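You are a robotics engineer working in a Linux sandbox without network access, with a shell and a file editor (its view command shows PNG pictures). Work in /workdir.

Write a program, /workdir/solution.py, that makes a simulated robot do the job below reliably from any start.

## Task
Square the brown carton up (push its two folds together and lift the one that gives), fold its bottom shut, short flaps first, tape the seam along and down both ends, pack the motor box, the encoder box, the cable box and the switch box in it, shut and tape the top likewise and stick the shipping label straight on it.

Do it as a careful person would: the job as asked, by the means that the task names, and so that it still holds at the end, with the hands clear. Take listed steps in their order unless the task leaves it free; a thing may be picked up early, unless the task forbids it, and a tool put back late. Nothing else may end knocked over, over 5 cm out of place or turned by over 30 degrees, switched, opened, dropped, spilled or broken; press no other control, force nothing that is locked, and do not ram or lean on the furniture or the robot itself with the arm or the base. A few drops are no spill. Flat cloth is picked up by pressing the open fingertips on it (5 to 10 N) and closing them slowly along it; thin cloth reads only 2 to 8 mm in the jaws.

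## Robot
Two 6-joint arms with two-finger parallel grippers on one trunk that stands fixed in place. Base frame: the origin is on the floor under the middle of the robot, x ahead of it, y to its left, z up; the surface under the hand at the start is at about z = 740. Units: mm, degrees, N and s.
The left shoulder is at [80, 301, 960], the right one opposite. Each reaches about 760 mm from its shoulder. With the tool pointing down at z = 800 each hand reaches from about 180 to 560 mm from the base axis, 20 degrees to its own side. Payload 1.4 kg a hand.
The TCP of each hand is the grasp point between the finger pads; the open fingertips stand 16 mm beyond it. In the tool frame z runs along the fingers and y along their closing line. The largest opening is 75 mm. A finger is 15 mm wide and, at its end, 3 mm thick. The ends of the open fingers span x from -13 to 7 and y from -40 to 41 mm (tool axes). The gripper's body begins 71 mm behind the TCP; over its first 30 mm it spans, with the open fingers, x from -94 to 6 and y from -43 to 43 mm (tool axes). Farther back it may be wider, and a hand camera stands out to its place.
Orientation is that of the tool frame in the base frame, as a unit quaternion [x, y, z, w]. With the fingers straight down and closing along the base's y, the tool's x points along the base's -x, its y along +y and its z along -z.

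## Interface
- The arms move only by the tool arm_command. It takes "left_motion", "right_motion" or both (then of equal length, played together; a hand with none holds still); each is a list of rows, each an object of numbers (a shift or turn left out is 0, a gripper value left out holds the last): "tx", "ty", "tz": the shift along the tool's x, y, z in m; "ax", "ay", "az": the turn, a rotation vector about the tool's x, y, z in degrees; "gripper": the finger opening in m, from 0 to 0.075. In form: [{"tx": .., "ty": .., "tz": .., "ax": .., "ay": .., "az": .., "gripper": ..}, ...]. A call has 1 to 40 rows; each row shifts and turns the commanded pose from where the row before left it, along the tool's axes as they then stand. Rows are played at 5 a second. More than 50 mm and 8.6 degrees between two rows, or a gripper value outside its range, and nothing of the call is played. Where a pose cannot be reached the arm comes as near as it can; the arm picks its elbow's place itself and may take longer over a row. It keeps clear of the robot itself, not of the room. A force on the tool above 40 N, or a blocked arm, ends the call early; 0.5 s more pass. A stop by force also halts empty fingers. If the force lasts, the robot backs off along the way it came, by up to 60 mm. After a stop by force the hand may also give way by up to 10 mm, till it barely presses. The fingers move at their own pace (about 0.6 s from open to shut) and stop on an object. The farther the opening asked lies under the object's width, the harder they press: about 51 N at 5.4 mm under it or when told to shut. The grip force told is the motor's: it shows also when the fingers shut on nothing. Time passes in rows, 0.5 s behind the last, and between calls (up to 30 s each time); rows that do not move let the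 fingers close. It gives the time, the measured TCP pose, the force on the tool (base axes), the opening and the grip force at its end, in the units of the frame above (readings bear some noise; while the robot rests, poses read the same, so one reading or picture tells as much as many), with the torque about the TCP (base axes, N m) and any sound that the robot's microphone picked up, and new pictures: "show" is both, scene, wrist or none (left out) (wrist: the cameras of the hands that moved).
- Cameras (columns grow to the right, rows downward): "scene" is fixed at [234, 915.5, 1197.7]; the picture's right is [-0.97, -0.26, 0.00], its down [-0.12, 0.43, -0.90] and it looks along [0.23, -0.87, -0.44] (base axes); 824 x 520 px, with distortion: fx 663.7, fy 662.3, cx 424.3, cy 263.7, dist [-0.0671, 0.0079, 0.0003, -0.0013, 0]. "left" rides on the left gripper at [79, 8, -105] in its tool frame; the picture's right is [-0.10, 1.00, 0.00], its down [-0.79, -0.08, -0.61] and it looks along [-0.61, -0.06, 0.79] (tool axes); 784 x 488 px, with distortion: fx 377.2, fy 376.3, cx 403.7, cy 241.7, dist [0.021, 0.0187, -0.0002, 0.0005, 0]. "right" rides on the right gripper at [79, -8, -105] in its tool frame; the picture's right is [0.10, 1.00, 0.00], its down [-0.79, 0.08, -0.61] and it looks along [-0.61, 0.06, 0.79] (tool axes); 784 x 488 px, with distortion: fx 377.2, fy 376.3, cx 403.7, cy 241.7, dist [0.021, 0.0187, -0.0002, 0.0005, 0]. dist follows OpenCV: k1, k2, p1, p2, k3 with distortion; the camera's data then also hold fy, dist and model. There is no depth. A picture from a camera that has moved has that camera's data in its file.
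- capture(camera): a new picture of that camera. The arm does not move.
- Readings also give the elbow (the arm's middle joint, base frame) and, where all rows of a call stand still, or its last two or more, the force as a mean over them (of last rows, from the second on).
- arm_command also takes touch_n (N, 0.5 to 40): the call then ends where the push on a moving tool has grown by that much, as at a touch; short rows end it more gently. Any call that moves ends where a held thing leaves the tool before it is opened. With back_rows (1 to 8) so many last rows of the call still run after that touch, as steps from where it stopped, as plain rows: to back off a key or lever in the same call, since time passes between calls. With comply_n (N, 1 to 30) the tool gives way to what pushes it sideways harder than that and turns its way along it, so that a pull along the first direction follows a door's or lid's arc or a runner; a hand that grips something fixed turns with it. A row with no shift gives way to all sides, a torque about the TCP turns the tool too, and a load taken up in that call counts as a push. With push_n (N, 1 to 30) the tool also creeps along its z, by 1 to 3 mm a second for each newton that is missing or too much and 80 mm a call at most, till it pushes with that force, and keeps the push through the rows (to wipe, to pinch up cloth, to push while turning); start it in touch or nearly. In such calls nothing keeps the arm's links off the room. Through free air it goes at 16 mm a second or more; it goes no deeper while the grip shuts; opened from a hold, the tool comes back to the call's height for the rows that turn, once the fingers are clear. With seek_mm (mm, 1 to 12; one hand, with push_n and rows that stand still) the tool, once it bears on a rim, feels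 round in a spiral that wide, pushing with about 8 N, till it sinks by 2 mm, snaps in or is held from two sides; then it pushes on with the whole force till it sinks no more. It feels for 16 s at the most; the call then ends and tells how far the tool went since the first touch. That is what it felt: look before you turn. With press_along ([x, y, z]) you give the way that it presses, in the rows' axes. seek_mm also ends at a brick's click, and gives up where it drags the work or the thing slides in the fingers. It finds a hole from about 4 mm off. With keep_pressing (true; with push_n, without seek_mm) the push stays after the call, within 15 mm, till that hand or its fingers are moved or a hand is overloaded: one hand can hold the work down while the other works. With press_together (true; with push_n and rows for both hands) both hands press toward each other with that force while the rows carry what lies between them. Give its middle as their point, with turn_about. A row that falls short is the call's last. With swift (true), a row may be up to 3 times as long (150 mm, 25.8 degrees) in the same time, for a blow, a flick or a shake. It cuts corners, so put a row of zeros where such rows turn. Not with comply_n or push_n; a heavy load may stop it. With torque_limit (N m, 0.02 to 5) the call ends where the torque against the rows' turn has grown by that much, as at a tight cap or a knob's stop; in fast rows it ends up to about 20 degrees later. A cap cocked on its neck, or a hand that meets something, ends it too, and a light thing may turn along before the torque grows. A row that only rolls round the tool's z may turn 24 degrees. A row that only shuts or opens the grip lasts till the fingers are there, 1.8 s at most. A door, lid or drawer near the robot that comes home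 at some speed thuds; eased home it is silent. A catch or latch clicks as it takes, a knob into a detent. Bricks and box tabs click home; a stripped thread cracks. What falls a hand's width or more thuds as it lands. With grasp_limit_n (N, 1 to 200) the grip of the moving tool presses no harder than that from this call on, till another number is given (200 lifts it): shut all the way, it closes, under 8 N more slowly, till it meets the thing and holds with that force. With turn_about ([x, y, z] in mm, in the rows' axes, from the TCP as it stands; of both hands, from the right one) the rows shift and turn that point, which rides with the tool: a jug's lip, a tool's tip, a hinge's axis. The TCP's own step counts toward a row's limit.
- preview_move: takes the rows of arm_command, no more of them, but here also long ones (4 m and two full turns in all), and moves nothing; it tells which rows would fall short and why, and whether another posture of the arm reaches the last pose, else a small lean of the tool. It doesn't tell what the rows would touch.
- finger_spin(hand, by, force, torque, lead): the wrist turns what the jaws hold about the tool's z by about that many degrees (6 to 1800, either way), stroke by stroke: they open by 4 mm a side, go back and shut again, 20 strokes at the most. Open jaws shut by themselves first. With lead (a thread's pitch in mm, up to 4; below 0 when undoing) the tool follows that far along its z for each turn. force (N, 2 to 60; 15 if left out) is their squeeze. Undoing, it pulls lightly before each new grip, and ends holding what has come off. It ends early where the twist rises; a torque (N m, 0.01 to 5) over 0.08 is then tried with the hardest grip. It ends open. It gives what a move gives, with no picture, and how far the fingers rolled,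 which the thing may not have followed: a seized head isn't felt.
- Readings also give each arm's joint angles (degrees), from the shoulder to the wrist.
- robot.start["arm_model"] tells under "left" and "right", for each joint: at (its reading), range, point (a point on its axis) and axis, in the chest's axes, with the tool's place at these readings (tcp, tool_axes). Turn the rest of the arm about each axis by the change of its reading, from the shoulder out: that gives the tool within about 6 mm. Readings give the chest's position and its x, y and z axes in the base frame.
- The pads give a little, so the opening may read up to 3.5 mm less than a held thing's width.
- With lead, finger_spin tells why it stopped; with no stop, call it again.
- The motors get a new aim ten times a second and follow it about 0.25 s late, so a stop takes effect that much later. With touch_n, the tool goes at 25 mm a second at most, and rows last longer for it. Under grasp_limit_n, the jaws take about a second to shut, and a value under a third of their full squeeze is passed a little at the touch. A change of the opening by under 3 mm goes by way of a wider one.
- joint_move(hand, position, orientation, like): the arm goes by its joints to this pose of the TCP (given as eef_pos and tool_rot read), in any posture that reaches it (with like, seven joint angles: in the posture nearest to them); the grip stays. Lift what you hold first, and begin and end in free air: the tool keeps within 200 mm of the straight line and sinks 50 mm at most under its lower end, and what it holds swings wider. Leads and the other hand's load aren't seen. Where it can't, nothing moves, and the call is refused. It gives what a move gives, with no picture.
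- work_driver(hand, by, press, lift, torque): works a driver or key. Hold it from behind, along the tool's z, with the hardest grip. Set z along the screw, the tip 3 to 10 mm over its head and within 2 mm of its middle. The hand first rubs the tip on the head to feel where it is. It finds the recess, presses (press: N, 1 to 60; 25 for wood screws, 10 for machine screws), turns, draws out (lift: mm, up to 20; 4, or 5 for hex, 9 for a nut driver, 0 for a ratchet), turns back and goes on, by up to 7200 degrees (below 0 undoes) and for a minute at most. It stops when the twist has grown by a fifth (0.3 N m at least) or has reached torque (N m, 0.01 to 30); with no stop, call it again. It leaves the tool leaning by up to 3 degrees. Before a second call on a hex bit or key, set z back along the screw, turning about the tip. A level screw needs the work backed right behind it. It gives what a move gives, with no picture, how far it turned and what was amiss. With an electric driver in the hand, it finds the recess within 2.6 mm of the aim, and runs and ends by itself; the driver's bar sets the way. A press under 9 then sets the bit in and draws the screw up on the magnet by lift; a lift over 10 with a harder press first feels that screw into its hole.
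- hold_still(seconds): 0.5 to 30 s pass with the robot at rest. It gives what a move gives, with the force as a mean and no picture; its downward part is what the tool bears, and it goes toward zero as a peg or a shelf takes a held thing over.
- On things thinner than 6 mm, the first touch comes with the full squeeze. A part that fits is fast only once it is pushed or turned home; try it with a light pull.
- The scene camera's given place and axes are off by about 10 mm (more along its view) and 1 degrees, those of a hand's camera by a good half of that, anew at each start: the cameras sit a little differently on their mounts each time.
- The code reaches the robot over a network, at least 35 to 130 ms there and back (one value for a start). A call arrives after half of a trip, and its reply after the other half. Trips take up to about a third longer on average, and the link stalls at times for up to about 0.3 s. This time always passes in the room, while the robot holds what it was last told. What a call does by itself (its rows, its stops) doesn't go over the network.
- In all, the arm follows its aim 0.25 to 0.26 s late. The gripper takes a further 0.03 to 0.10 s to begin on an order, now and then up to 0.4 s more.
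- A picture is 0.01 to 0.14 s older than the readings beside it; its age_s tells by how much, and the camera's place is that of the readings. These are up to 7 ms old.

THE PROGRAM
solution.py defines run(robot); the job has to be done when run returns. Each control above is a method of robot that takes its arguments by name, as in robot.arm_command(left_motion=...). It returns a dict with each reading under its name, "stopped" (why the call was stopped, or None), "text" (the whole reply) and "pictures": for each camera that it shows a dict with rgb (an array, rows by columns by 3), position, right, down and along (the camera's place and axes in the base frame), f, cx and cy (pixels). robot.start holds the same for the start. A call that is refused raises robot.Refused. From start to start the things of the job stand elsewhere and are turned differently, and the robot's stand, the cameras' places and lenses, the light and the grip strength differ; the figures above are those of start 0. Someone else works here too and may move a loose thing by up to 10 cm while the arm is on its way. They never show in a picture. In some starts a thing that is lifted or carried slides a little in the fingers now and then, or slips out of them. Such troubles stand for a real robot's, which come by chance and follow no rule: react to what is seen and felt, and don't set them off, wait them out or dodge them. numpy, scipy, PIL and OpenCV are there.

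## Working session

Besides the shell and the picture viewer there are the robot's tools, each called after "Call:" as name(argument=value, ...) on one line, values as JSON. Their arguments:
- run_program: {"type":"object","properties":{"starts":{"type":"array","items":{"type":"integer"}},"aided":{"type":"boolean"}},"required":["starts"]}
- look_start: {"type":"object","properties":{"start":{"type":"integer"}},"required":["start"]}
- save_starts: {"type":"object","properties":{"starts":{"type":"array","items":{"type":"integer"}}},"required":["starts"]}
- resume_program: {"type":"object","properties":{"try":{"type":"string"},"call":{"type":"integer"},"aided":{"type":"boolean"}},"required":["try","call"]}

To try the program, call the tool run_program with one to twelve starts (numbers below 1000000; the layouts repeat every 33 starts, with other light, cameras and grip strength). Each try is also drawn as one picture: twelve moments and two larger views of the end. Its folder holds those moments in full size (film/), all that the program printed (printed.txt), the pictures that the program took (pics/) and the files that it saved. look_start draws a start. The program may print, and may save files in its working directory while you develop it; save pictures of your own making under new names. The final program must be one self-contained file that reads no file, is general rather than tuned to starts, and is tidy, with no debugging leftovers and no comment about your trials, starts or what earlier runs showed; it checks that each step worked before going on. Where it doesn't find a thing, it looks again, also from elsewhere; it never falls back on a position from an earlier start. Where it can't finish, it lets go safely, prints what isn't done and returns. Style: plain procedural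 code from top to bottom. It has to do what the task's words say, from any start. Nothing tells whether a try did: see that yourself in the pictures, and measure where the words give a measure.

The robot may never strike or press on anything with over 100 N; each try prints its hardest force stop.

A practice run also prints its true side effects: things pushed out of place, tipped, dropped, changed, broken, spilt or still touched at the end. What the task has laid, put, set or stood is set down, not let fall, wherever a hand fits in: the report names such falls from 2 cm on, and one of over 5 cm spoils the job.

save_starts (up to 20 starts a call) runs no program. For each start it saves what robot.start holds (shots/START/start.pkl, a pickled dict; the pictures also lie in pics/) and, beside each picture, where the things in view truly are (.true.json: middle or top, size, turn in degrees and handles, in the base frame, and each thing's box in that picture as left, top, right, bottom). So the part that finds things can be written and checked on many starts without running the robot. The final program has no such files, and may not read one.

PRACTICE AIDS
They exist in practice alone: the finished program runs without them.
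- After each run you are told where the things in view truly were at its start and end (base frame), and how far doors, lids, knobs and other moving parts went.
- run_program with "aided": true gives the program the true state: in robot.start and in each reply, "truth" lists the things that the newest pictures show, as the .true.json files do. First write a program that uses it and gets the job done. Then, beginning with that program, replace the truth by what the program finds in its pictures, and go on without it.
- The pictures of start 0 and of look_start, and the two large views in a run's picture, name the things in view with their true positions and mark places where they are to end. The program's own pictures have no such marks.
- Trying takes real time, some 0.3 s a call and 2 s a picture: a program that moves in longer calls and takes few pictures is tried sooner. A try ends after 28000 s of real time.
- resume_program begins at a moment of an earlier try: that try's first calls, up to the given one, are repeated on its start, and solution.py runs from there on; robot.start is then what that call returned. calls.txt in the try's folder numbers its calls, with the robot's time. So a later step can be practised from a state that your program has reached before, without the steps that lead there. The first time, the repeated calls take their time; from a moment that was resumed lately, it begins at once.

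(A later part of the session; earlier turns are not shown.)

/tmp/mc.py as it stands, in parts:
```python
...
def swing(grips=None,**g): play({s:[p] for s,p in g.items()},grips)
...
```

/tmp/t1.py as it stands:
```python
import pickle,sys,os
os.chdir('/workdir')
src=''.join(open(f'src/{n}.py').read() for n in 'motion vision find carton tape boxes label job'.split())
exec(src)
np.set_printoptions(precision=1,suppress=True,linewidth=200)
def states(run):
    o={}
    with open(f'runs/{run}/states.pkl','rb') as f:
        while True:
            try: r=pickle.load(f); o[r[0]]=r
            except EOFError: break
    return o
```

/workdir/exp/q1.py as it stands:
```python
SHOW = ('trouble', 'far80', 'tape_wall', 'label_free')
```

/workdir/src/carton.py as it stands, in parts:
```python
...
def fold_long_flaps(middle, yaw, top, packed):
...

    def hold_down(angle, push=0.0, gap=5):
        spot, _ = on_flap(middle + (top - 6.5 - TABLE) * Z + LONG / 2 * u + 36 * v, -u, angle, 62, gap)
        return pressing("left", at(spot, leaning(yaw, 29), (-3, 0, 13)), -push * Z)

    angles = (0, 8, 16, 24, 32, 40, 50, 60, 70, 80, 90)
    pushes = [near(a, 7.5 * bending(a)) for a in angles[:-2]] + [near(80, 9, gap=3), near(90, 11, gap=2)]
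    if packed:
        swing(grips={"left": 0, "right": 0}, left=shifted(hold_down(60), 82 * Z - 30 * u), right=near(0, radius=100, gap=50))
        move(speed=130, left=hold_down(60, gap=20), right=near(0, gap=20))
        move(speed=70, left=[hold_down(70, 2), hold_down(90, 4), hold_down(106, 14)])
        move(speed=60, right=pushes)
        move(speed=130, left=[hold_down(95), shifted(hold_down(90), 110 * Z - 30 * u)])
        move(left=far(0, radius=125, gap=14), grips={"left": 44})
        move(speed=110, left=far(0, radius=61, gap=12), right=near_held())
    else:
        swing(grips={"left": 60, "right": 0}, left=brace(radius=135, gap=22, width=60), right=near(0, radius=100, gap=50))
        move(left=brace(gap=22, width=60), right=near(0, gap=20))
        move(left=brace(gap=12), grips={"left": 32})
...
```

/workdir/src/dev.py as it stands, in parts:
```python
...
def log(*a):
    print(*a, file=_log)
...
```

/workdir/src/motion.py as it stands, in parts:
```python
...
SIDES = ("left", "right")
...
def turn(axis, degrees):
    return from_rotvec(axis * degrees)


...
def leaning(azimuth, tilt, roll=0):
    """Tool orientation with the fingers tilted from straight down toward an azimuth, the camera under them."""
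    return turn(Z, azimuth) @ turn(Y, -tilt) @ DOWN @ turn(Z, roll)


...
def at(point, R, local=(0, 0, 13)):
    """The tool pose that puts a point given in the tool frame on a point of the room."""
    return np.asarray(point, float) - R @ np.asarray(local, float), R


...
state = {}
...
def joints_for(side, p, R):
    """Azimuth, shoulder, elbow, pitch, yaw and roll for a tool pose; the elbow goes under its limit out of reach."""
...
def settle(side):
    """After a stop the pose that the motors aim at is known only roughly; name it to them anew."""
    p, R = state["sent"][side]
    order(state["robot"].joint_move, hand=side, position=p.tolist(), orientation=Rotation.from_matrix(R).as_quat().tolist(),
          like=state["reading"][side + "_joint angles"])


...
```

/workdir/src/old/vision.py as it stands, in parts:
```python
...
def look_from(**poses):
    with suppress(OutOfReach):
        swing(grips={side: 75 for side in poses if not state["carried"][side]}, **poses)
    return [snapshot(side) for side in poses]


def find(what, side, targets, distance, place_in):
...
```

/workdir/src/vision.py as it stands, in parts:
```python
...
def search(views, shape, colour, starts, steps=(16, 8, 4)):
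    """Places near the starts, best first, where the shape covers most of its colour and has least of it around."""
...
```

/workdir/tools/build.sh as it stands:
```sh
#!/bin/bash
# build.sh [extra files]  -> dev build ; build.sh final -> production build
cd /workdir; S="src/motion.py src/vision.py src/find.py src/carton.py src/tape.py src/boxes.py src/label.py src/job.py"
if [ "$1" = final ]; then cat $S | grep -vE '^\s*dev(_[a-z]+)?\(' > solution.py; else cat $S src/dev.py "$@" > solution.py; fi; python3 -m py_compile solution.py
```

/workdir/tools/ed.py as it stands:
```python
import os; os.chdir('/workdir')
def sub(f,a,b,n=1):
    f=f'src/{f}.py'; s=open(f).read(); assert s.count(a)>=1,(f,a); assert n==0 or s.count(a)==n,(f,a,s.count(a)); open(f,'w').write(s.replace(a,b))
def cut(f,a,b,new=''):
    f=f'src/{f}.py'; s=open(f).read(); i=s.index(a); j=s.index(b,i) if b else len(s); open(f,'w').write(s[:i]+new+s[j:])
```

```bash
cd /workdir && python3 - <<'E'
exec(open('/workdir/tools/ed.py').read())
sub('carton','def hold_down(angle, push=0.0, gap=5):','def hold_down(angle, push=0.0, gap=5, aside=0.0):')
sub('carton','at(spot, leaning(yaw, 29), (-3, 0, 13)), -push * Z)','at(spot, turn(u, -aside) @ leaning(yaw, 29), (-3, 0, 13)), -push * Z)')
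sub('carton','hold_down(106, 14)','hold_down(106, 16, aside=6)')
E
python3 tools/mc.py longt | cut -c1-150; cat src/label.py; sed -n '/^def carton(/,/^def /p;/^def find_carton/,/^def /p;/^def flaps_stand/,/^def /p' src/find.py src/job.py
```

```text
== longt


# ---------------------------------------------------------------- label

LABEL_LENGTH, LABEL_BITE = 114.0, 15.0
LABEL_ON_CARTON = [block((-57, 57), (-38, 38), (UPRIGHT_TOP - 2 - TABLE,))]
PINCH = vec(-3, 0, 15)


def pinch_off_line(point, azimuth):
    """How far the right fingertips stand to the left of a level line, and by how much they are turned from it."""
    return vec((tip("right", PINCH) - point) @ heading(azimuth + 90), wrap(bearing(measured("right")[1][:, 2]) - azimuth))


def take_label():
    """Pinch the end that stands out from the feeder and peel the label off; notes how it sits in the fingers."""
    rest("left")
    find_label(state["label"][0])
    middle, yaw = state["label"]
    bite = middle + (LABEL_BITE - LABEL_LENGTH / 2) * heading(yaw + 90) + 73 * Z

    def poses(skew, tilt):
        return [at(bite - back * heading(yaw + 90 + skew) + lift * Z, leaning(yaw + 90 + skew, tilt, 90), PINCH)
                for back, lift in ((50, 60), (35, 2), (0, 0), (15, 12), (30, 42), (50, 100))]

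    grasps = [(skew, tilt) for gap in (8, 0) for skew in (0, -12, 12, -24, 24) for tilt in (66, 60, 54)
              if fits("right", poses(skew, tilt), 34, ("feeder",), gap)]
    require(grasps, "the label is out of reach")
    above, before, pinching, *peeling = poses(*grasps[0])
    swing(right=above, grips={"right": 34})
    move(speed=80, right=before)
    move(speed=40, right=pinching)
    grip(2, right=0)
    state["label_in_hand"] = pinch_off_line(middle, yaw + 90)
    dev_note('label in hand', grasps[0], *state["label_in_hand"])
    move(speed=45, right=peeling)
    view = snapshot("right")
    require(coverage([view], LABEL_ON_FEEDER, (*middle[:2], yaw), "white") < 0.5, "the label stayed on the feeder")
    state["carried"]["right"] = [(-3, 0, z, 30) for z in (45, 85)]


def dab(spot, yaw, lift=0.0, push=0.0):
    return pressing("left", at(spot + lift * Z, leaning(yaw, 30, -90), PINCH), -push * Z)


def lay_label():
    """Lay the label's free end on the near flap, hold it there and let go of the other end."""
    (middle, yaw), (u, v) = state["carton"], axes_of(state["carton"][1])
    place = middle - 42 * v
    free_end = place + (UPRIGHT_TOP - 2 - TABLE) * Z - (LABEL_LENGTH / 2 - 11) * u
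    aside, skew = state["label_in_hand"]

    def held(slope, lift=0.0, back=0.0, tilt=66):
        reach = (LABEL_LENGTH - LABEL_BITE) * (np.cos(np.radians(slope)) * u + np.sin(np.radians(slope)) * Z)
        return at(free_end + reach + lift * Z + back * u - aside * v, leaning(yaw + 180 + skew, tilt, 90), PINCH)

    swing(right=held(38, 45), left=dab(free_end - 30 * u, yaw, 80), grips={"left": 0})
    move(speed=50, right=held(38, 15))
    dev_note('label hover', *pinch_off_line(place, yaw + 180))
    aside, skew = 2 * state["label_in_hand"] - pinch_off_line(place, yaw + 180)
    move(speed=50, right=[held(38), held(28), held(18), held(9)])
    dev_note('label laid', *pinch_off_line(place, yaw + 180))
    move(speed=60, left=[dab(free_end + along * u, yaw, *how) for along in (12, 40) for how in ((14,), (0, 8), (0, 8), (14,))][:-1])
    state["carried"]["right"], state["label"] = [], (place, yaw)
    grip(2, right=10)
    move(speed=60, right=[held(9, 0, 25), held(9, 25, 55, 60), held(9, 70, 95, 45)])
    dev('label_free')
    move(speed=110, left=dab(free_end + 40 * u, yaw, 30))


def press_label():
    """Press the label down all over, and see that it lies straight."""
    (middle, yaw), (u, v) = state["label"], axes_of(state["label"][1])
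    spots = [middle + (UPRIGHT_TOP - 2 - TABLE) * Z + along * u + (k % 3 - 1) * 23 * v for k, along in enumerate(range(-49, 50, 7))]
    swing(left=dab(spots[0], yaw, 30), grips={"left": 0})
    move(speed=110, left=[dab(spot, yaw, *how) for spot in spots for how in ((16,), (0, 8), (0, 8), (0, 8), (16,))] + [dab(spots[-1], yaw, 70)])
    place = locate(find_carton(state["stage"]), LABEL_ON_CARTON, "white", around(middle, yaw, 60, 30), 0.35)
    dev_label(place)
    require(place is not None, "the label is not to be seen on the carton")
    state["label"] = on_table(place)
    require(abs(wrap(place[2] - state["carton"][1], 90)) < 10, "the label does not lie straight")
def find_carton(*stages, sides=SIDES):
    """Look for the carton near where it was, and note which of these stages it shows; returns the views."""
    views = []
    for azimuth, distance in ((66, 455), (36, 505), (81, 505)):
        views += carton_views(sides, azimuth, distance)
        fits_found = []
        for stage in stages:
            fits_found.append((*best_fit(views, STAGES[stage], "card", around(*state["carton"], turns=(-20, 0, 20)), 5), stage))
            if fits_found[-1][0] > 0.75:
                break
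        fitting, place, stage = max(fits_found, key=lambda fit: fit[0])
        if fitting > 0.45:
            note_carton(stage, *on_table(place), seen=True)
            dev_carton(views)
            return views
    raise Failed("the carton is not " + " or ".join(stages))


def carton(*other_stages):
def carton(*other_stages):
    """The carton's place; it is looked for unless it has been seen since it was last touched."""
    if not state["seen"]:
        find_carton(*dict.fromkeys((state["stage"], *other_stages)))
    return state["carton"]


def flaps_stand(views, end, how, folded):
def flaps_stand(views, end, how, folded):
    """Whether the views show the flaps that stand up at one stage and are folded at the next."""
    middle, yaw = state["carton"]
    share = max(coverage([view], STAGES[f"{how} at the {end}"], (*middle[:2], yaw), "card", STAGES[f"{folded} at the {end}"]) for view in views)
    dev_note('flaps', how, share)
    return share > 0.65


def find_box(name, near):
```

```bash
cd /workdir && cat > /tmp/t5.py <<'E'
exec(open('/tmp/t1.py').read())
S=states('104_start47')
for n in (150,151,152,153,173,174,175,176,177):
    if n not in S: continue
    st=S[n][4]; state.update(st); e=state['errors']; a=joints_for('right',*st['aim']['right']); state['errors']={s:np.zeros(16) for s in SIDES}
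    print(n,a,joints_for('right',*st['sent']['right']),st['sent']['right'][0],S[n][3])
print(e['right'][:6])
E
python3 /tmp/t5.py; grep -n "grasp_gun\|take_gun" runs/104_start47/log.txt | tail -4 | cut -c1-150; sed -n 177,179p runs/104_start47/calls.txt | cut -c1-300; grep -h "from this posture" runs/10*/log.txt | cut -c1-50,90-260
```

```text
150 [-31.2  46.8  94.3  37.9  12.   95. ] [-31.8  47.   93.7  35.5  14.4  97. ] [ 473.9 -457.8  765.2] [477.0, -457.1, 768.5]
151 [-31.2  32.5  76.5  70.   12.   95. ] [-31.8  31.5  75.1  67.4  17.9  97.1] [ 481.2 -451.9  955.5] [477.6, -455.7, 932.9]
152 [  6.2  22.9  67.   18.6  49.2 -14.2] [  5.7  21.6  65.2  12.1  52.5 -12.3] [ 577.1 -122.  1208.6] [579.5, -123.8, 1172.9]
153 [  7.4  19.6  95.1  -6.6  47.9 -13.6] [  6.9  18.2  93.3 -13.2  51.2 -11.7] [ 570.6 -113.  1107. ] [567.4, -114.0, 1068.7]
173 [-31.2  32.5  76.5  70.   12.   95. ] [-31.8  31.5  75.1  67.4  17.9  97.1] [ 481.2 -451.9  955.5] [476.7, -460.0, 940.6]
174 [-31.2  44.5  93.7  40.8  12.   95. ] [-31.8  43.5  92.5  38.1  17.9  97.1] [ 485.3 -454.5  800.1] [480.5, -460.0, 788.6]
175 [-31.2  46.7  94.2  38.   12.   95. ] [-31.8  45.6  93.1  35.4  17.9  97.1] [ 485.7 -454.7  782.9] [485.9, -457.9, 780.9]
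176 [-31.2  46.8  94.3  37.9  12.   95. ] [-31.8  47.   93.7  35.5  14.4  97. ] [ 473.9 -457.8  765.2] [485.1, -459.1, 777.6]
177 [-31.2  46.8  94.3  37.9  12.   95. ] [-31.8  47.   93.7  35.5  14.4  97. ] [ 473.9 -457.8  765.2] [487.3, -460.0, 779.0]
[ 0.5 -0.2  0.5  2.4 -2.5 -2. ]
232:#147 t=271.4 grasp_gun R[ 474.6 -446.   870.8] e[1.9 2.4 0.8] F[ 3. -2.  1.] w63.9 
235:#149 t=273.3 grasp_gun R[ 476.3 -448.4  761.8] e[ 3.6 -0.   3.8] F[-0.4 -0.2  0.1] w63.9 
236:#150 t=274.6 grasp_gun R[ 475.7 -447.8  761.2] e[3.1 0.6 3.2] F[-0.7  0.4  0.1] w21.8 
238:#151 t=276.8 take_gun R[ 476.8 -447.   925.5] e[ 4.1  1.4 -4.5] F[-1.7  0.2 -6. ] w21.8 
177 339.2 s arm_command
178 339.3 s capture
179 340.4 s arm_command
#177 t=339.2 lay_gun_down R[ 486.7 -450.4  771.1] right hand out of reach, approached as far as the arm can: row 1 (row 1: the arm can't take that pose from this posture; short by 0.0 mm and 4.0 degrees)
```

```bash
cd /workdir && cat > /tmp/t6.py <<'E'
import re,glob,numpy as np
for d in sorted(glob.glob('runs/104_start*')):
    o={'L':[],'R':[]}
    for l in open(d+'/log.txt'):
        if ' look_from ' in l:
            for s in 'LR':
                m=re.search(s+r'\[[^\]]*\] e\[([^\]]*)\]',l)
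                if m: o[s].append(np.linalg.norm(np.array(m.group(1).split(),float)))
    print(d[-2:],'L',' '.join(f'{x:.0f}' for x in o['L'][10:]),'\n   R',' '.join(f'{x:.0f}' for x in o['R'][10:]))
E
python3 /tmp/t6.py; sed -n 279,292p runs/104_start47/log.txt | cut -c1-200
```

```text
38 L 1 1 2 4 3 2 2 3 1 2 2 1 2 3 2 3 4 3 5 4 4 4 4 2 4 1 3 3 3 
   R 2 0 1 1 2 2 1 2 3 3 0 3 3 2 4 5 5 3 3 4 4 2 1 3 3 3 2 6 4 5 4
40 L 3 1 2 2 3 2 3 3 4 2 2 3 2 1 0 2 2 2 2 3 4 3 3 3 4 3 4 6 2 2 2 2 
   R 1 1 1 3 2 5 3 3 2 3 4 5 1 0 2 2 2 2 3 2 2 0 0 1 1 3 3 2 3 3 3 2 4 2
41 L 1 2 1 4 3 4 2 4 3 3 2 2 4 3 4 2 2 1 1 3 
   R 1 1 1 1 1 3 1 1 2 1 2 1 3 1 2 1 2 1 2 3 0 2 3
42 L 2 2 4 9 9 8 8 4 5 5 4 4 4 4 6 4 6 5 2 6 3 9 8 5 4 4 4 6 4 4 3 3 2 
   R 3 3 3 3 1 4 3 4 4 4 3 4 4 4 3 5 3 4 4 3 3 4 4 5 5 6 3 4 2 1 1 2 3 2 3 3 3
44 L 2 2 2 5 6 6 4 3 3 2 3 4 5 4 5 4 3 3 7 7 6 6 4 8 7 4 4 1 2 2 2 
   R 2 2 1 3 2 4 3 2 1 4 3 5 1 2 2 3 3 3 3 2 4 3 3 1 3 2 1 2 1 1 2 1 4 2 6 1
46 L 1 2 1 4 3 4 2 4 2 3 4 2 2 1 3 2 2 3 4 5 4 4 7 8 3 3 7 7 5 6 6 6 4 3 2 1 3 4 2 3 
   R 1 1 1 1 2 3 3 2 1 1 2 2 2 2 3 2 2 3 2 3 3 2 2 2 4 3 2 2 4 2 1 2 4
47 L 2 3 2 2 5 3 1 3 3 2 1 1 2 3 
   R 3 2 2 1 3 2 3 1 2 3 3 1 2 2 1 1
48 L 2 2 1 3 2 2 4 3 3 3 3 3 3 3 4 1 5 5 1 5 6 2 3 5 4 6 5 2 3 4 5 
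   R 2 1 1 2 3 3 2 3 3 2 4 2 3 4 3 4 3 3 3 3 3 2 3 4 5 3 3 5 4 4 2
51 L 1 1 1 5 2 1 2 1 3 2 2 1 1 0 
   R 3 0 0 1 1 2 2 1 3 4 1 5 2 1 2 2 3 2 1 1 2 3
53 L 4 2 2 6 3 3 2 5 4 5 5 5 4 4 3 3 4 5 6 5 3 6 6 6 5 6 3 4 1 5 5 6 4 3 
   R 2 1 2 2 3 3 2 2 2 2 4 4 2 3 1 1 1 2 3 3 3 2 2 4 1 1 3 3 4 6 3
54 L 1 1 1 3 2 3 2 4 3 4 4 4 1 1 3 1 3 
   R 1 3 2 1 2 4 2 1 2 2 3 2 2 2 2 2 1 2 1 3 1 2 2 3
55 L 2 3 2 3 4 3 4 1 1 2 2 2 4 3 5 6 4 6 6 9 8 2 7 7 8 8 4 6 7 6 7 7 6 5 6 3 3 3 2 
   R 1 1 1 3 3 3 4 3 2 3 3 3 3 4 3 2 1 3 4 3 2 4 4 3 4 4 6 4 4 3 2 2 3 1 3 2
   TROUBLE OutOfReach('an arm could not go where it was sent') ['shut_and_tape:2026', 'lay_gun_down:1509', 'grip:289', 'play:2192', 'play:269']
snap s053_trouble_scene call 178
   TRUE c[360.0, -80.0, 876.0] yaw-33.0 tilt90 babo=54 lebo=91 leto=0 lewa=88
#179 t=340.4 get_clear L[ 281.7  333.6 1072. ] e[-0.8 -1.  -1.4] F[-2.1 -1.2 -4.2] w0.0 R[ 469.6 -450.2  786.5] e[-12.5   4.7 -18.8] F[ 0.1 -0.2 -1.5] w59.8 
#180 t=341.6 get_clear L[ 281.9  334.4 1072.5] e[-0.7 -0.2 -0.9] F[-1.1 -0.3 -1.6] w0.0 R[ 463.9 -455.1  854.6] e[-13.5   4.2 -19.8] F[ 0.4  0.8 -1.1] w59.8 
#181 t=342.9 get_clear L[ 281.9  334.4 1072.5] e[-0.6 -0.1 -0.9] F[-1.   0.  -0.2] w0.0 R[ 464.2 -455.3  914.7] e[-13.1   4.  -19.8] F[-1.6  3.  -1.9] w59.8 
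#182 t=343.7 get_clear L[ 291.   329.5 1040.2] e[ 1.  -0.5  0.2] F[-0.7  0.2 -1.1] w0.0 
#183 t=344.5 settle L[ 289.8  329.4 1039.6] e[-0.2 -0.6 -0.4] F[ 0.4  0.8 -1.1] w0.0 R[ 464.  -456.   915.1] e[-13.3   3.3 -19.4] F[-0.5  0.  -0.5] w59.8 
#184 t=349.3 get_clear R[ 280.9 -328.3 1028. ] e[ -9.1   1.7 -12. ] F[ 1.5 -0.1  1.9] w59.8 
#185 t=350.1 settle L[ 289.8  329.4 1039.6] e[-0.2 -0.6 -0.4] F[-0.2 -0.3 -0.2] w0.0 R[ 289.9 -329.3 1039.6] e[-0.1  0.7 -0.4] F[-1.   1.3 -1.6] w59.8 
#186 t=352.4 look_from L[ 289.6  209.7 1059.9] e[ 0.2  0.2 -0.7] F[ 0.   0.6 -1.4] w74.5 R[ 291.8 -222.1 1056.9] e[ 0.7 -1.7 -0.9] F[-0.7  0.2 -1.4] w74.8 
snap s054_findcarton_left call 187
snap s055_findcarton_right call 188
   FIT card [412.3  -4.9 -36.2] sd [0.5 0.6 0.4] share 0.68 views 2
```

```bash
cd /workdir && sed -n '/^def look_from/,/^def /p;/^def carton_views/,/^def /p' src/vision.py src/find.py; cat > solution.py <<'E'
import time
def run(robot):
    print('begin', time.time())
    for _ in range(4): robot.capture(camera='left')
    print('end', time.time())
E
```

```text
def look_from(**poses):
    try:
        swing(grips={side: 75 for side in poses if not state["carried"][side]}, **poses)
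    except OutOfReach:
        for side in poses:
            settle(side)
    if any(np.linalg.norm(measured(side)[0] - aim(side)[0]) > 6.5 for side in poses):
        wait(0.7)
    return [snapshot(side) for side in poses]


def find(what, side, targets, distance, place_in):
def carton_views(sides=SIDES, azimuth=66, distance=455):
    middle, *_, top = state["room"]["carton"]
    target = middle + (top - TABLE) / 2 * Z
    elevation = np.interp(target[2], (750, 800, 870), (52, 44, 35))
    return look_from(**{side: view_pose(side, target, distance, -azimuth * SIGN[side], elevation, 25 * SIGN[side]) for side in sides})


def find_carton(*stages, sides=SIDES):
```

Call:
run_program(starts=[4], aided=true)

```text
start 4: the program ran to its end; ended at 0 s after 4 calls; force stops 0; side effects: none; picture: runs/105_start4/film.png
truly, at the start (base frame, mm): brown carton middle [430.0, 105.0, 742.0], turned -90.0 degrees; motor box middle [492.0, 329.0, 760.0], turned -51.0 degrees; brown carton inside top [385.0, 105.0, 828.0], turned -90.0 degrees; encoder box middle [512.0, 459.0, 757.0], turned -89.0 degrees; cable box middle [634.0, 184.0, 754.0], turned -118.0 degrees; switch box middle [625.0, 440.0, 755.0], turned 146.0 degrees; shipping label middle [625.0, -335.0, 815.0], turned -90.0 degrees; tennis ball middle [360.0, 500.0, 777.0], turned -90.0 degrees; brown carton back bottom flap middle [336.0, -65.0, 752.0], turned to 0.0 degrees (shut 90.0, open 0.0); brown carton right bottom flap middle [340.0, -100.0, 745.0], turned to -0.0 degrees (shut 90.0, open 0.0); white dish middle [360.0, 500.0, 751.0], turned -90.0 degrees; brown carton back wall middle [430.0, -65.0, 752.0], turned to 178.0 degrees (shut 90.0, open 0.0); brown carton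 front bottom flap middle [336.0, 105.0, 742.0], turned to 0.0 degrees (shut 90.0, open 0.0); brown carton right wall middle [430.0, -100.0, 745.0], turned to 2.0 degrees (shut 90.0, open 0.0); blue shorts middle [26.0, 643.0, 766.0], its own corners (two of the hem, then the upper outer ends) [[76.0, 628.0, 741.0], [-6.0, 598.0, 741.0], [-17.0, 655.0, 761.0], [-9.0, 674.0, 741.0]], the middle of its top edge [-56.0, 623.0, 759.0], 28% lying open; brown carton left bottom flap middle [340.0, 140.0, 749.0], turned to 0.0 degrees (shut 90.0, open 0.0)
truly, at the end (base frame, mm): brown carton middle [430.0, 105.0, 742.0], turned -90.0 degrees; motor box middle [492.0, 329.0, 760.0], turned -51.0 degrees; brown carton inside top [385.0, 105.0, 828.0], turned -90.0 degrees; encoder box middle [512.0, 459.0, 757.0], turned -89.0 degrees; cable box middle [634.0, 184.0, 754.0], turned -118.0 degrees; switch box middle [625.0, 440.0, 755.0], turned 146.0 degrees; shipping label middle [625.0, -335.0, 815.0], turned -90.0 degrees; tennis ball middle [360.0, 500.0, 777.0], turned -90.0 degrees; brown carton back bottom flap middle [336.0, -65.0, 752.0], turned to 0.0 degrees (shut 90.0, open 0.0); brown carton right bottom flap middle [340.0, -100.0, 745.0], turned to -0.0 degrees (shut 90.0, open 0.0); white dish middle [360.0, 500.0, 751.0], turned -90.0 degrees; brown carton back wall middle [430.0, -65.0, 752.0], turned to 178.0 degrees (shut 90.0, open 0.0); brown carton front bottom flap middle [336.0, 105.0, 742.0], turned to 0.0 degrees (shut 90.0, open 0.0); brown carton right wall middle [430.0, -100.0, 745.0], turned to 2.0 degrees (shut 90.0, open 0.0); blue shorts middle [26.0, 643.0, 766.0], its own corners (two of the hem, then the upper outer ends) [[76.0,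 628.0, 741.0], [-6.0, 598.0, 741.0], [-17.0, 655.0, 761.0], [-9.0, 674.0, 741.0]], the middle of its top edge [-56.0, 623.0, 759.0], 28% lying open; brown carton left bottom flap middle [340.0, 140.0, 749.0], turned to 0.0 degrees (shut 90.0, open 0.0)
truly, parts that move: brown carton back bottom flap turns from 90 (shut) to 0 (open) degrees: 0 at the start, 0 to 0 on the way, 0 at the end; brown carton right bottom flap turns from 90 (shut) to 0 (open) degrees: -0 at the start, -0 to -0 on the way, -0 at the end; brown carton back wall turns from 90 (shut) to 0 (open) degrees: 178 at the start, 178 to 178 on the way, 178 at the end; brown carton front bottom flap turns from 90 (shut) to 0 (open) degrees: 0 at the start, 0 to 0 on the way, 0 at the end; brown carton right wall turns from 90 (shut) to 0 (open) degrees: 2 at the start, 2 to 2 on the way, 2 at the end; brown carton left bottom flap turns from 90 (shut) to 0 (open) degrees: 0 at the start, 0 to 0 on the way, 0 at the end
begin 1798069471.5167673
end 1798069475.9360697
```

Call:
run_program(starts=[5], aided=true)

```text
start 5: the program ran to its end; ended at 0 s after 4 calls; force stops 0; side effects: none; picture: runs/106_start5/film.png
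truly, at the start (base frame, mm): brown carton middle [403.0, -39.0, 742.0], turned -89.0 degrees; motor box middle [368.0, 275.0, 760.0], turned -101.0 degrees; brown carton inside top [359.0, -40.0, 828.0], turned -89.0 degrees; encoder box middle [567.0, 377.0, 757.0], turned -148.0 degrees; cable box middle [331.0, 159.0, 754.0], turned 175.0 degrees; switch box middle [465.0, 256.0, 755.0], turned 105.0 degrees; shipping label middle [674.0, -455.0, 815.0], turned -65.0 degrees; brown carton front bottom flap middle [310.0, -41.0, 742.0], turned to 0.0 degrees (shut 90.0, open 0.0); brown carton left bottom flap middle [313.0, -6.0, 749.0], turned to 0.0 degrees (shut 90.0, open 0.0); brown carton back bottom flap middle [313.0, -211.0, 752.0], turned to 0.0 degrees (shut 90.0, open 0.0); brown carton left wall middle [403.0, -4.0, 749.0], turned to 2.0 degrees (shut 90.0, open 0.0); brown carton back wall middle [407.0, -209.0, 752.0], turned to 178.0 degrees (shut 90.0, open 0.0); brown carton right bottom flap middle [318.0, -246.0, 745.0], turned to -0.0 degrees (shut 90.0, open 0.0); tennis ball middle [409.0, 405.0, 777.0], turned -94.0 degrees; brown carton right wall middle [408.0, -244.0, 745.0], turned to 2.0 degrees (shut 90.0, open 0.0); brown carton front top flap middle [497.0, -37.0, 742.0], turned to 0.0 degrees (shut 90.0, open 0.0)
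truly, at the end (base frame, mm): brown carton middle [403.0, -39.0, 742.0], turned -89.0 degrees; motor box middle [368.0, 275.0, 760.0], turned -101.0 degrees; brown carton inside top [359.0, -40.0, 828.0], turned -89.0 degrees; encoder box middle [567.0, 377.0, 757.0], turned -148.0 degrees; cable box middle [331.0, 159.0, 754.0], turned 175.0 degrees; switch box middle [465.0, 256.0, 755.0], turned 105.0 degrees; shipping label middle [674.0, -455.0, 815.0], turned -65.0 degrees; brown carton front bottom flap middle [310.0, -41.0, 742.0], turned to 0.0 degrees (shut 90.0, open 0.0); brown carton left bottom flap middle [313.0, -6.0, 749.0], turned to 0.0 degrees (shut 90.0, open 0.0); brown carton back bottom flap middle [313.0, -211.0, 752.0], turned to 0.0 degrees (shut 90.0, open 0.0); brown carton left wall middle [403.0, -4.0, 749.0], turned to 2.0 degrees (shut 90.0, open 0.0); brown carton back wall middle [407.0, -209.0, 752.0], turned to 178.0 degrees (shut 90.0, open 0.0); brown carton right bottom flap middle [318.0, -246.0, 745.0], turned to -0.0 degrees (shut 90.0, open 0.0); tennis ball middle [409.0, 405.0, 777.0], turned -94.0 degrees; brown carton right wall middle [408.0, -244.0, 745.0], turned to 2.0 degrees (shut 90.0, open 0.0); brown carton front top flap middle [497.0, -37.0, 742.0], turned to 0.0 degrees (shut 90.0, open 0.0)
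truly, parts that move: brown carton front bottom flap turns from 90 (shut) to 0 (open) degrees: 0 at the start, 0 to 0 on the way, 0 at the end; brown carton left bottom flap turns from 90 (shut) to 0 (open) degrees: 0 at the start, 0 to 0 on the way, 0 at the end; brown carton back bottom flap turns from 90 (shut) to 0 (open) degrees: 0 at the start, 0 to 0 on the way, 0 at the end; brown carton left wall turns from 90 (shut) to 0 (open) degrees: 2 at the start, 2 to 2 on the way, 2 at the end; brown carton back wall turns from 90 (shut) to 0 (open) degrees: 178 at the start, 178 to 178 on the way, 178 at the end; brown carton right bottom flap turns from 90 (shut) to 0 (open) degrees: -0 at the start, -0 to -0 on the way, -0 at the end; brown carton right wall turns from 90 (shut) to 0 (open) degrees: 2 at the start, 2 to 2 on the way, 2 at the end; brown carton front top flap turns from 90 (shut) to 0 (open) degrees: 0 at the start, 0 to 0 on the way, 0 at the end
begin 1798069522.57333
end 1798069526.8656633
```

```bash
cd /workdir && python3 - <<'E'
exec(open('/workdir/tools/ed.py').read())
import subprocess
f='vision' if 'def look_from' in open('src/vision.py').read() else 'find'
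sub(f,'''    try:
        swing(grips={side: 75 for side in poses if not state["carried"][side]}, **poses)
    except OutOfReach:
        for side in poses:
            settle(side)
''','''    with suppress(OutOfReach):
        swing(grips={side: 75 for side in poses if not state["carried"][side]}, **poses)
    for side in poses:
        settle(side)
''')
sub('motion','''"""After a stop the pose that the motors aim at is known only roughly; name it to them anew."""''','''"""The pose that the motors aim at drifts, and after a stop it is known only roughly; name it to them anew."""''')
E
cat tools/dryall.sh; timeout 500 bash tools/dryall.sh 2>&1 | cut -c1-200 | tail -45
```

```text
cd /workdir; (timeout 550 python3 tools/dry.py $(seq 0 2 32) > /tmp/d0.txt 2>&1 &) ; timeout 550 python3 tools/dry.py $(seq 1 2 31) > /tmp/d1.txt 2>&1; while pgrep -f tools/dry.py >/dev/null; do sleep 1; done; cat /tmp/d0.txt /tmp/d1.txt | sort -n | sed 's/\.0 / /g; s/\. / /g; s/\.\]/]/g' | cut -c1-300
0 ok t=690 pics 56 cpu 10 400 430 G[ 411 -491]54 G[ 346 -349]15 {}
1 FAIL taking the label: the label is out of reach t=684 pics 59 cpu 12 360 400 G[ 319 -533]54 e>[400 350] m>[425 450] s>[400 350] G[ 302 -403]-8 {'plan come_over': '-3 l:platform 0s', 'plan set_box_d
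2 ok t=724 pics 61 cpu 11 400 430 G[ 428 -491]54 s~[637  89]r90 s>[575 300] G[ 358 -330]9 {}
3 ok t=722 pics 60 cpu 12 400 420 G[ 341 -491]54 e>[500 400] c>[400 500] G[ 243 -342]-6 {'plan carton_views': "-6 r:('board', 4) 0s", 'plan slide': "-8 r:('board', 4) 0s"}
4 ok t=732 pics 63 cpu 11 400 430 G[ 349 -496]54 m>[400 350] c~[604 294]r0 s>[400 350] G[ 300 -391]10 {}
5 ok t=739 pics 62 cpu 12 400 430 G[ 398 -569]54 m>[300 300] s>[525 275] c>[275 425] G[ 330 -483]11 {}
6 ok t=732 pics 64 cpu 10 420 430 G[ 505 -461]54 m>[400 350] c~[447 293]r0 e~[560 340]r108 G[ 454 -347]7 {}
7 ok t=735 pics 62 cpu 12 400 430 G[ 289 -491]50 s>[450 350] c>[500 425] e>[275 400] G[ 248 -389]9 {}
8 ok t=752 pics 69 cpu 11 400 430 G[ 349 -515]54 e>[475 350] c~[622 141]r0 c~[622 206]r0 c~[559 270]r0 s>[350 325] G[ 301 -441]10 {}
9 ok t=718 pics 60 cpu 10 400 430 G[ 436 -507]54 e>[475 350] s>[400 350] G[ 367 -431]10 {}
10 ok t=701 pics 58 cpu 10 400 430 G[ 374 -491]54 e>[375 350] G[ 309 -294]15 {}
11 ok t=700 pics 58 cpu 11 400 430 G[ 350 -491]54 e>[400 350] G[ 302 -343]10 {}
12 ok t=736 pics 62 cpu 13 400 430 G[ 338 -496]54 e>[400 350] s>[300 325] m>[500 375] G[ 266 -413]6 {}
13 ok t=747 pics 65 cpu 12 420 430 G[ 420 -567]54 m>[325 250] s~[675  84]r108 s>[525 350] e>[325 275] G[ 352 -495]11 {'plan set_box_down': '0 l:platform 0s', 'plan find': '0 l:platform 0s'}
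14 ok t=724 pics 60 cpu 10 400 430 G[ 444 -487]54 e>[450 350] m>[325 300] G[ 374 -431]27 {}
15 ok t=713 pics 60 cpu 11 400 430 G[ 345 -491]54 e>[375 350] c>[375 350] G[ 281 -353]16 {}
16 ok t=727 pics 62 cpu 10 400 430 G[ 400 -491]54 e~[441 360]r0 s~[515 390]r108 G[ 352 -342]10 {}
17 ok t=745 pics 64 cpu 13 400 420 G[ 279 -507]54 e>[400 375] s>[500 325] c>[500 425] m>[400 500] G[ 218 -450]18 {'plan carton_views': "-6 r:('board', 4) 0s", 'plan slide': "-8 r:('board', 4) 0s"}
18 ok t=730 pics 62 cpu 11 400 430 G[ 390 -509]54 m>[325 325] e>[325 425] s>[350 325] G[ 325 -414]14 {}
19 ok t=718 pics 60 cpu 13 390 405 G[ 341 -493]54 e>[400 350] m>[450 450] G[ 265 -380]-0 {}
20 ok t=737 pics 63 cpu 11 420 430 G[ 487 -520]54 m>[400 350] s>[375 450] e~[436 327]r0 G[ 418 -444]9 {}
21 ok t=728 pics 62 cpu 12 420 430 G[ 337 -511]54 e>[400 350] c>[500 375] m>[300 325] G[ 306 -348]8 {}
22 ok t=746 pics 64 cpu 10 420 430 G[ 456 -539]54 m>[400 350] s>[525 325] e>[400 350] c>[400 350] G[ 409 -439]12 {}
23 ok t=735 pics 62 cpu 14 400 430 G[ 406 -540]54 c>[275 400] e>[525 425] m>[275 250] G[ 342 -461]15 {}
24 ok t=719 pics 60 cpu 11 400 430 G[ 336 -491]54 e>[500 500] m>[350 375] G[ 310 -324]29 {'plan set_box_down': '-8 l:platform 0s'}
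25 ok t=717 pics 60 cpu 14 400 430 G[ 342 -491]54 s>[325 325] m>[475 350] G[ 248 -321]3 {}
26 ok t=709 pics 61 cpu 11 400 430 G[ 407 -494]54 m>[375 350] s~[459 301]r0 G[ 357 -401]8 {}
27 ok t=762 pics 67 cpu 13 400 430 G[ 379 -503]54 m>[400 350] c>[325 250] e>[500 400] s~[555 170]r60 s>[525 275] G[ 308 -422]7 {}
28 ok t=739 pics 62 cpu 15 400 430 G[ 301 -566]54 s>[325 275] e>[450 450] c>[525 250] G[ 251 -490]10 {}
29 ok t=735 pics 60 cpu 12 400 400 G[ 294 -536]54 m>[325 300] c>[425 450] G[ 226 -450]11 {}
30 ok t=740 pics 65 cpu 14 420 430 G[ 446 -503]54 c>[450 350] m>[325 300] e>[500 450] s~[448 339]r0 G[ 406 -473]33 {}
31 ok t=711 pics 60 cpu 12 400 430 G[ 321 -501]54 c>[475 425] s>[525 325] G[ 254 -430]12 {'plan come_over': '2 l:platform 0s', 'plan lower_into_carton': '2 l:platform 0s'}
32 ok t=722 pics 63 cpu 13 400 430 G[ 351 -496]54 c>[400 350] e>[500 350] s~[420 314]r0 G[ 303 -393]11 {'plan come_over': '1 l:platform 0s', 'plan lower_into_carton': '1 l:platform 0s'}
```

```bash
cd /workdir && tools/build.sh exp/q1.py
```

```text
(no output)
```

Call:
run_program(starts=[33,34,37,41,47,52,56,59,61,63,64,65], aided=true)

```text
start 33: the program ran to its end; ended at 571 s after 346 calls; force stops 0; side effects: none; picture: runs/107_start33/film.png
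truly, at the start (base frame, mm): motor box middle [312.0, 371.0, 760.0], turned -100.0 degrees; brown carton inside top [439.0, 161.0, 828.0], turned -117.0 degrees; encoder box middle [396.0, 385.0, 757.0], turned -99.0 degrees; cable box middle [511.0, 357.0, 754.0], turned -138.0 degrees; switch box middle [596.0, 461.0, 755.0], turned -160.0 degrees; shipping label middle [706.0, -357.0, 815.0], turned -86.0 degrees; brown carton back bottom flap middle [319.0, 31.0, 752.0], turned to 0.0 degrees (shut 90.0, open 0.0); brown carton right bottom flap middle [307.0, -2.0, 745.0], turned to -0.0 degrees (shut 90.0, open 0.0); brown carton back wall middle [403.0, -11.0, 752.0], turned to 178.0 degrees (shut 90.0, open 0.0); brown carton right wall middle [387.0, -43.0, 745.0], turned to 2.0 degrees (shut 90.0, open 0.0); brown carton front bottom flap middle [395.0, 183.0, 742.0], turned to 0.0 degrees (shut 90.0, open 0.0); brown carton right top flap middle [467.0, -83.0, 745.0], turned to -0.0 degrees (shut 90.0, open 0.0); brown carton back top flap middle [487.0, -53.0, 752.0], turned to 0.0 degrees (shut 90.0, open 0.0); blue shorts middle [26.0, 643.0, 766.0], its own corners (two of the hem, then the upper outer ends) [[76.0, 628.0, 741.0], [-6.0, 598.0, 741.0], [-17.0, 655.0, 761.0], [-9.0, 674.0, 741.0]], the middle of its top edge [-56.0, 623.0, 759.0], 28% lying open; brown carton left bottom flap middle [415.0, 213.0, 749.0], turned to 0.0 degrees (shut 90.0, open 0.0); tennis ball middle [454.0, 564.0, 777.0], turned -91.0 degrees
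truly, at the end (base frame, mm): brown carton middle [365.0, -71.0, 876.0], turned -32.0 degrees; motor box middle [312.0, 371.0, 760.0], turned -100.0 degrees; brown carton inside top [411.0, 3.0, 921.0], turned -32.0 degrees; encoder box middle [396.0, 385.0, 757.0], turned -99.0 degrees; shipping label middle [706.0, -357.0, 815.0], turned -86.0 degrees; brown carton left wall middle [310.0, 66.0, 876.0], turned to 88.3 degrees (shut 90.0, open 0.0); red tape gun middle [428.0, -430.0, 767.0], turned -179.0 degrees; brown carton left bottom flap middle [346.0, 42.0, 919.0], turned to 95.1 degrees (shut 90.0, open 0.0); brown carton front bottom flap middle [388.0, -34.0, 927.0], turned to 90.5 degrees (shut 90.0, open 0.0); brown carton back bottom flap middle [438.0, 37.0, 927.0], turned to 89.9 degrees (shut 90.0, open 0.0); brown carton back wall middle [461.0, 74.0, 876.0], turned to 91.7 degrees (shut 90.0, open 0.0); brown carton left top flap middle [310.0, 66.0, 787.0], turned to 0.5 degrees (shut 90.0, open 0.0); brown carton right bottom flap middle [480.0, -40.0, 921.0], turned to 92.8 degrees (shut 90.0, open 0.0); brown carton front top flap middle [364.0, -72.0, 783.0], turned to -1.7 degrees (shut 90.0, open 0.0); brown carton right wall middle [516.0, -64.0, 876.0], turned to 88.3 degrees (shut 90.0, open 0.0); tennis ball middle [454.0, 564.0, 777.0], turned -91.0 degrees
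truly, parts that move: brown carton back bottom flap turns from 90 (shut) to 0 (open) degrees: 0 at the start, 0 to 90.4 on the way, 89.9 at the end; brown carton right bottom flap turns from 90 (shut) to 0 (open) degrees: -0 at the start, -0 to 155.9 on the way, 92.8 at the end; brown carton back wall turns from 90 (shut) to 0 (open) degrees: 178 at the start, 45 to 178 on the way, 91.7 at the end; brown carton right wall turns from 90 (shut) to 0 (open) degrees: 2 at the start, 2 to 135 on the way, 88.3 at the end; brown carton front bottom flap turns from 90 (shut) to 0 (open) degrees: 0 at the start, 0 to 90.5 on the way, 90.5 at the end; brown carton right top flap turns from 90 (shut) to 0 (open) degrees: -0 at the start, -0 to -0 on the way, 0 at the end; brown carton back top flap turns from 90 (shut) to 0 (open) degrees: 0 at the start, -1.5 to 11.2 on the way, 1 at the end; brown carton left bottom flap turns from 90 (shut) to 0 (open) degrees: 0 at the start, 0 to 154.3 on the way, 95.1 at the end
Trouble: no tape went on the left end.
Trouble: the tape does not take hold.
Trouble: the tape gun is nowhere to be seen.
Trouble: the tape gun is nowhere to be seen.
Trouble: the tape gun is nowhere to be seen.
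Trouble: the tape gun is nowhere to be seen.
Not done: shutting and taping the bottom; sliding the carton back; turning it on its side; turning it upright; packing the motor box; packing the encoder box; packing the cable box; packing the switch box; folding the short top flaps; shutting and taping the top; putting the tape gun back; sliding the carton back; taking the label; laying it on the carton; pressing it down; clearing the hands.

start 34: the program ran to its end; ended at 1248 s after 892 calls; force stops 0; side effects: none; picture: runs/107_start34/film.png
truly, at the start (base frame, mm): motor box middle [211.0, 176.0, 760.0], turned 66.0 degrees; brown carton inside top [243.0, -38.0, 828.0], turned -91.0 degrees; encoder box middle [404.0, 232.0, 757.0], turned 84.0 degrees; cable box middle [517.0, 330.0, 754.0], turned 125.0 degrees; switch box middle [523.0, 217.0, 755.0], turned 58.0 degrees; shipping label middle [656.0, -417.0, 815.0], turned -118.0 degrees; tennis ball middle [289.0, 427.0, 777.0], turned -127.0 degrees; white dish middle [289.0, 427.0, 751.0], turned -127.0 degrees; brown carton back wall middle [284.0, -208.0, 752.0], turned to 178.0 degrees (shut 90.0, open 0.0); brown carton back top flap middle [378.0, -210.0, 752.0], turned to 0.0 degrees (shut 90.0, open 0.0); brown carton left wall middle [288.0, -3.0, 749.0], turned to 2.0 degrees (shut 90.0, open 0.0); brown carton front top flap middle [381.0, -40.0, 742.0], turned to 0.0 degrees (shut 90.0, open 0.0); brown carton left top flap middle [378.0, -5.0, 749.0], turned to 0.0 degrees (shut 90.0, open 0.0); brown carton back bottom flap middle [190.0, -207.0, 752.0], turned to 0.0 degrees (shut 90.0, open 0.0); brown carton front bottom flap middle [193.0, -37.0,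 742.0], turned to 0.0 degrees (shut 90.0, open 0.0); brown carton left bottom flap middle [198.0, -2.0, 749.0], turned to 0.0 degrees (shut 90.0, open 0.0)
truly, at the end (base frame, mm): motor box middle [211.0, 176.0, 760.0], turned 66.0 degrees; brown carton inside top [243.0, -38.0, 828.0], turned -91.0 degrees; encoder box middle [504.0, 396.0, 757.0], turned -121.0 degrees; cable box middle [606.0, 349.0, 754.0], turned -1.0 degrees; switch box middle [457.0, 519.0, 755.0], turned -30.0 degrees; shipping label middle [656.0, -417.0, 815.0], turned -118.0 degrees; tennis ball middle [289.0, 427.0, 777.0], turned -127.0 degrees; white dish middle [289.0, 427.0, 751.0], turned -127.0 degrees; brown carton back wall middle [284.0, -208.0, 752.0], turned to 178.0 degrees (shut 90.0, open 0.0); brown carton right top flap middle [373.0, -245.0, 745.0], turned to -0.0 degrees (shut 90.0, open 0.0); red tape gun middle [421.0, -441.0, 769.0], turned 53.0 degrees; brown carton back top flap middle [378.0, -210.0, 752.0], turned to 0.0 degrees (shut 90.0, open 0.0); brown carton back bottom flap middle [190.0, -207.0, 752.0], turned to 0.0 degrees (shut 90.0, open 0.0); brown carton front top flap middle [381.0, -40.0, 742.0], turned to 0.0 degrees (shut 90.0, open 0.0); brown carton front bottom flap middle [193.0, -37.0, 742.0], turned to 0.0 degrees (shut 90.0, open 0.0); brown carton left wall middle [288.0, -3.0, 749.0], turned to 2.0 degrees (shut 90.0, open 0.0)
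truly, parts that move: brown carton back wall turns from 90 (shut) to 0 (open) degrees: 178 at the start, 178 to 178 on the way, 178 at the end; brown carton back top flap turns from 90 (shut) to 0 (open) degrees: 0 at the start, 0 to 0 on the way, 0 at the end; brown carton left wall turns from 90 (shut) to 0 (open) degrees: 2 at the start, 2 to 2 on the way, 2 at the end; brown carton front top flap turns from 90 (shut) to 0 (open) degrees: 0 at the start, 0 to 0 on the way, 0 at the end; brown carton left top flap turns from 90 (shut) to 0 (open) degrees: 0 at the start, 0 to 0 on the way, 0 at the end; brown carton back bottom flap turns from 90 (shut) to 0 (open) degrees: 0 at the start, 0 to 0 on the way, 0 at the end; brown carton front bottom flap turns from 90 (shut) to 0 (open) degrees: 0 at the start, 0 to 0 on the way, 0 at the end; brown carton left bottom flap turns from 90 (shut) to 0 (open) degrees: 0 at the start, 0 to 0 on the way, 0 at the end
Trouble: an arm could not go where it was sent.
Trouble: the boxes are still in the way.
Trouble: the boxes are still in the way.
Trouble: the boxes are still in the way.
Trouble: the boxes are still in the way.
Trouble: the boxes are still in the way.
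Not done: making room; squaring the carton; turning its bottom up; folding the short bottom flaps; shutting and taping the bottom; sliding the carton back; turning it on its side; turning it upright; packing the motor box; packing the encoder box; packing the cable box; packing the switch box; folding the short top flaps; shutting and taping the top; putting the tape gun back; sliding the carton back; taking the label; laying it on the carton; pressing it down; clearing the hands.

start 37: the program ran to its end; ended at 901 s after 491 calls; force stops 0; side effects: none; picture: runs/107_start37/film.png
truly, at the start (base frame, mm): brown carton middle [430.0, 105.0, 742.0], turned -90.0 degrees; motor box middle [492.0, 329.0, 760.0], turned -51.0 degrees; brown carton inside top [385.0, 105.0, 828.0], turned -90.0 degrees; encoder box middle [512.0, 459.0, 757.0], turned -89.0 degrees; cable box middle [634.0, 184.0, 754.0], turned -118.0 degrees; switch box middle [625.0, 440.0, 755.0], turned 146.0 degrees; shipping label middle [625.0, -335.0, 815.0], turned -90.0 degrees; brown carton back bottom flap middle [336.0, -65.0, 752.0], turned to 0.0 degrees (shut 90.0, open 0.0); tennis ball middle [360.0, 500.0, 777.0], turned -90.0 degrees; brown carton front bottom flap middle [336.0, 105.0, 742.0], turned to 0.0 degrees (shut 90.0, open 0.0); brown carton back wall middle [430.0, -65.0, 752.0], turned to 178.0 degrees (shut 90.0, open 0.0); brown carton left bottom flap middle [340.0, 140.0, 749.0], turned to 0.0 degrees (shut 90.0, open 0.0); white dish middle [360.0, 500.0, 751.0], turned -90.0 degrees; brown carton left wall middle [430.0, 140.0, 749.0], turned to 2.0 degrees (shut 90.0, open 0.0); brown carton back top flap middle [524.0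, -65.0, 752.0], turned to 0.0 degrees (shut 90.0, open 0.0); brown carton front top flap middle [524.0, 105.0, 742.0], turned to 0.0 degrees (shut 90.0, open 0.0)
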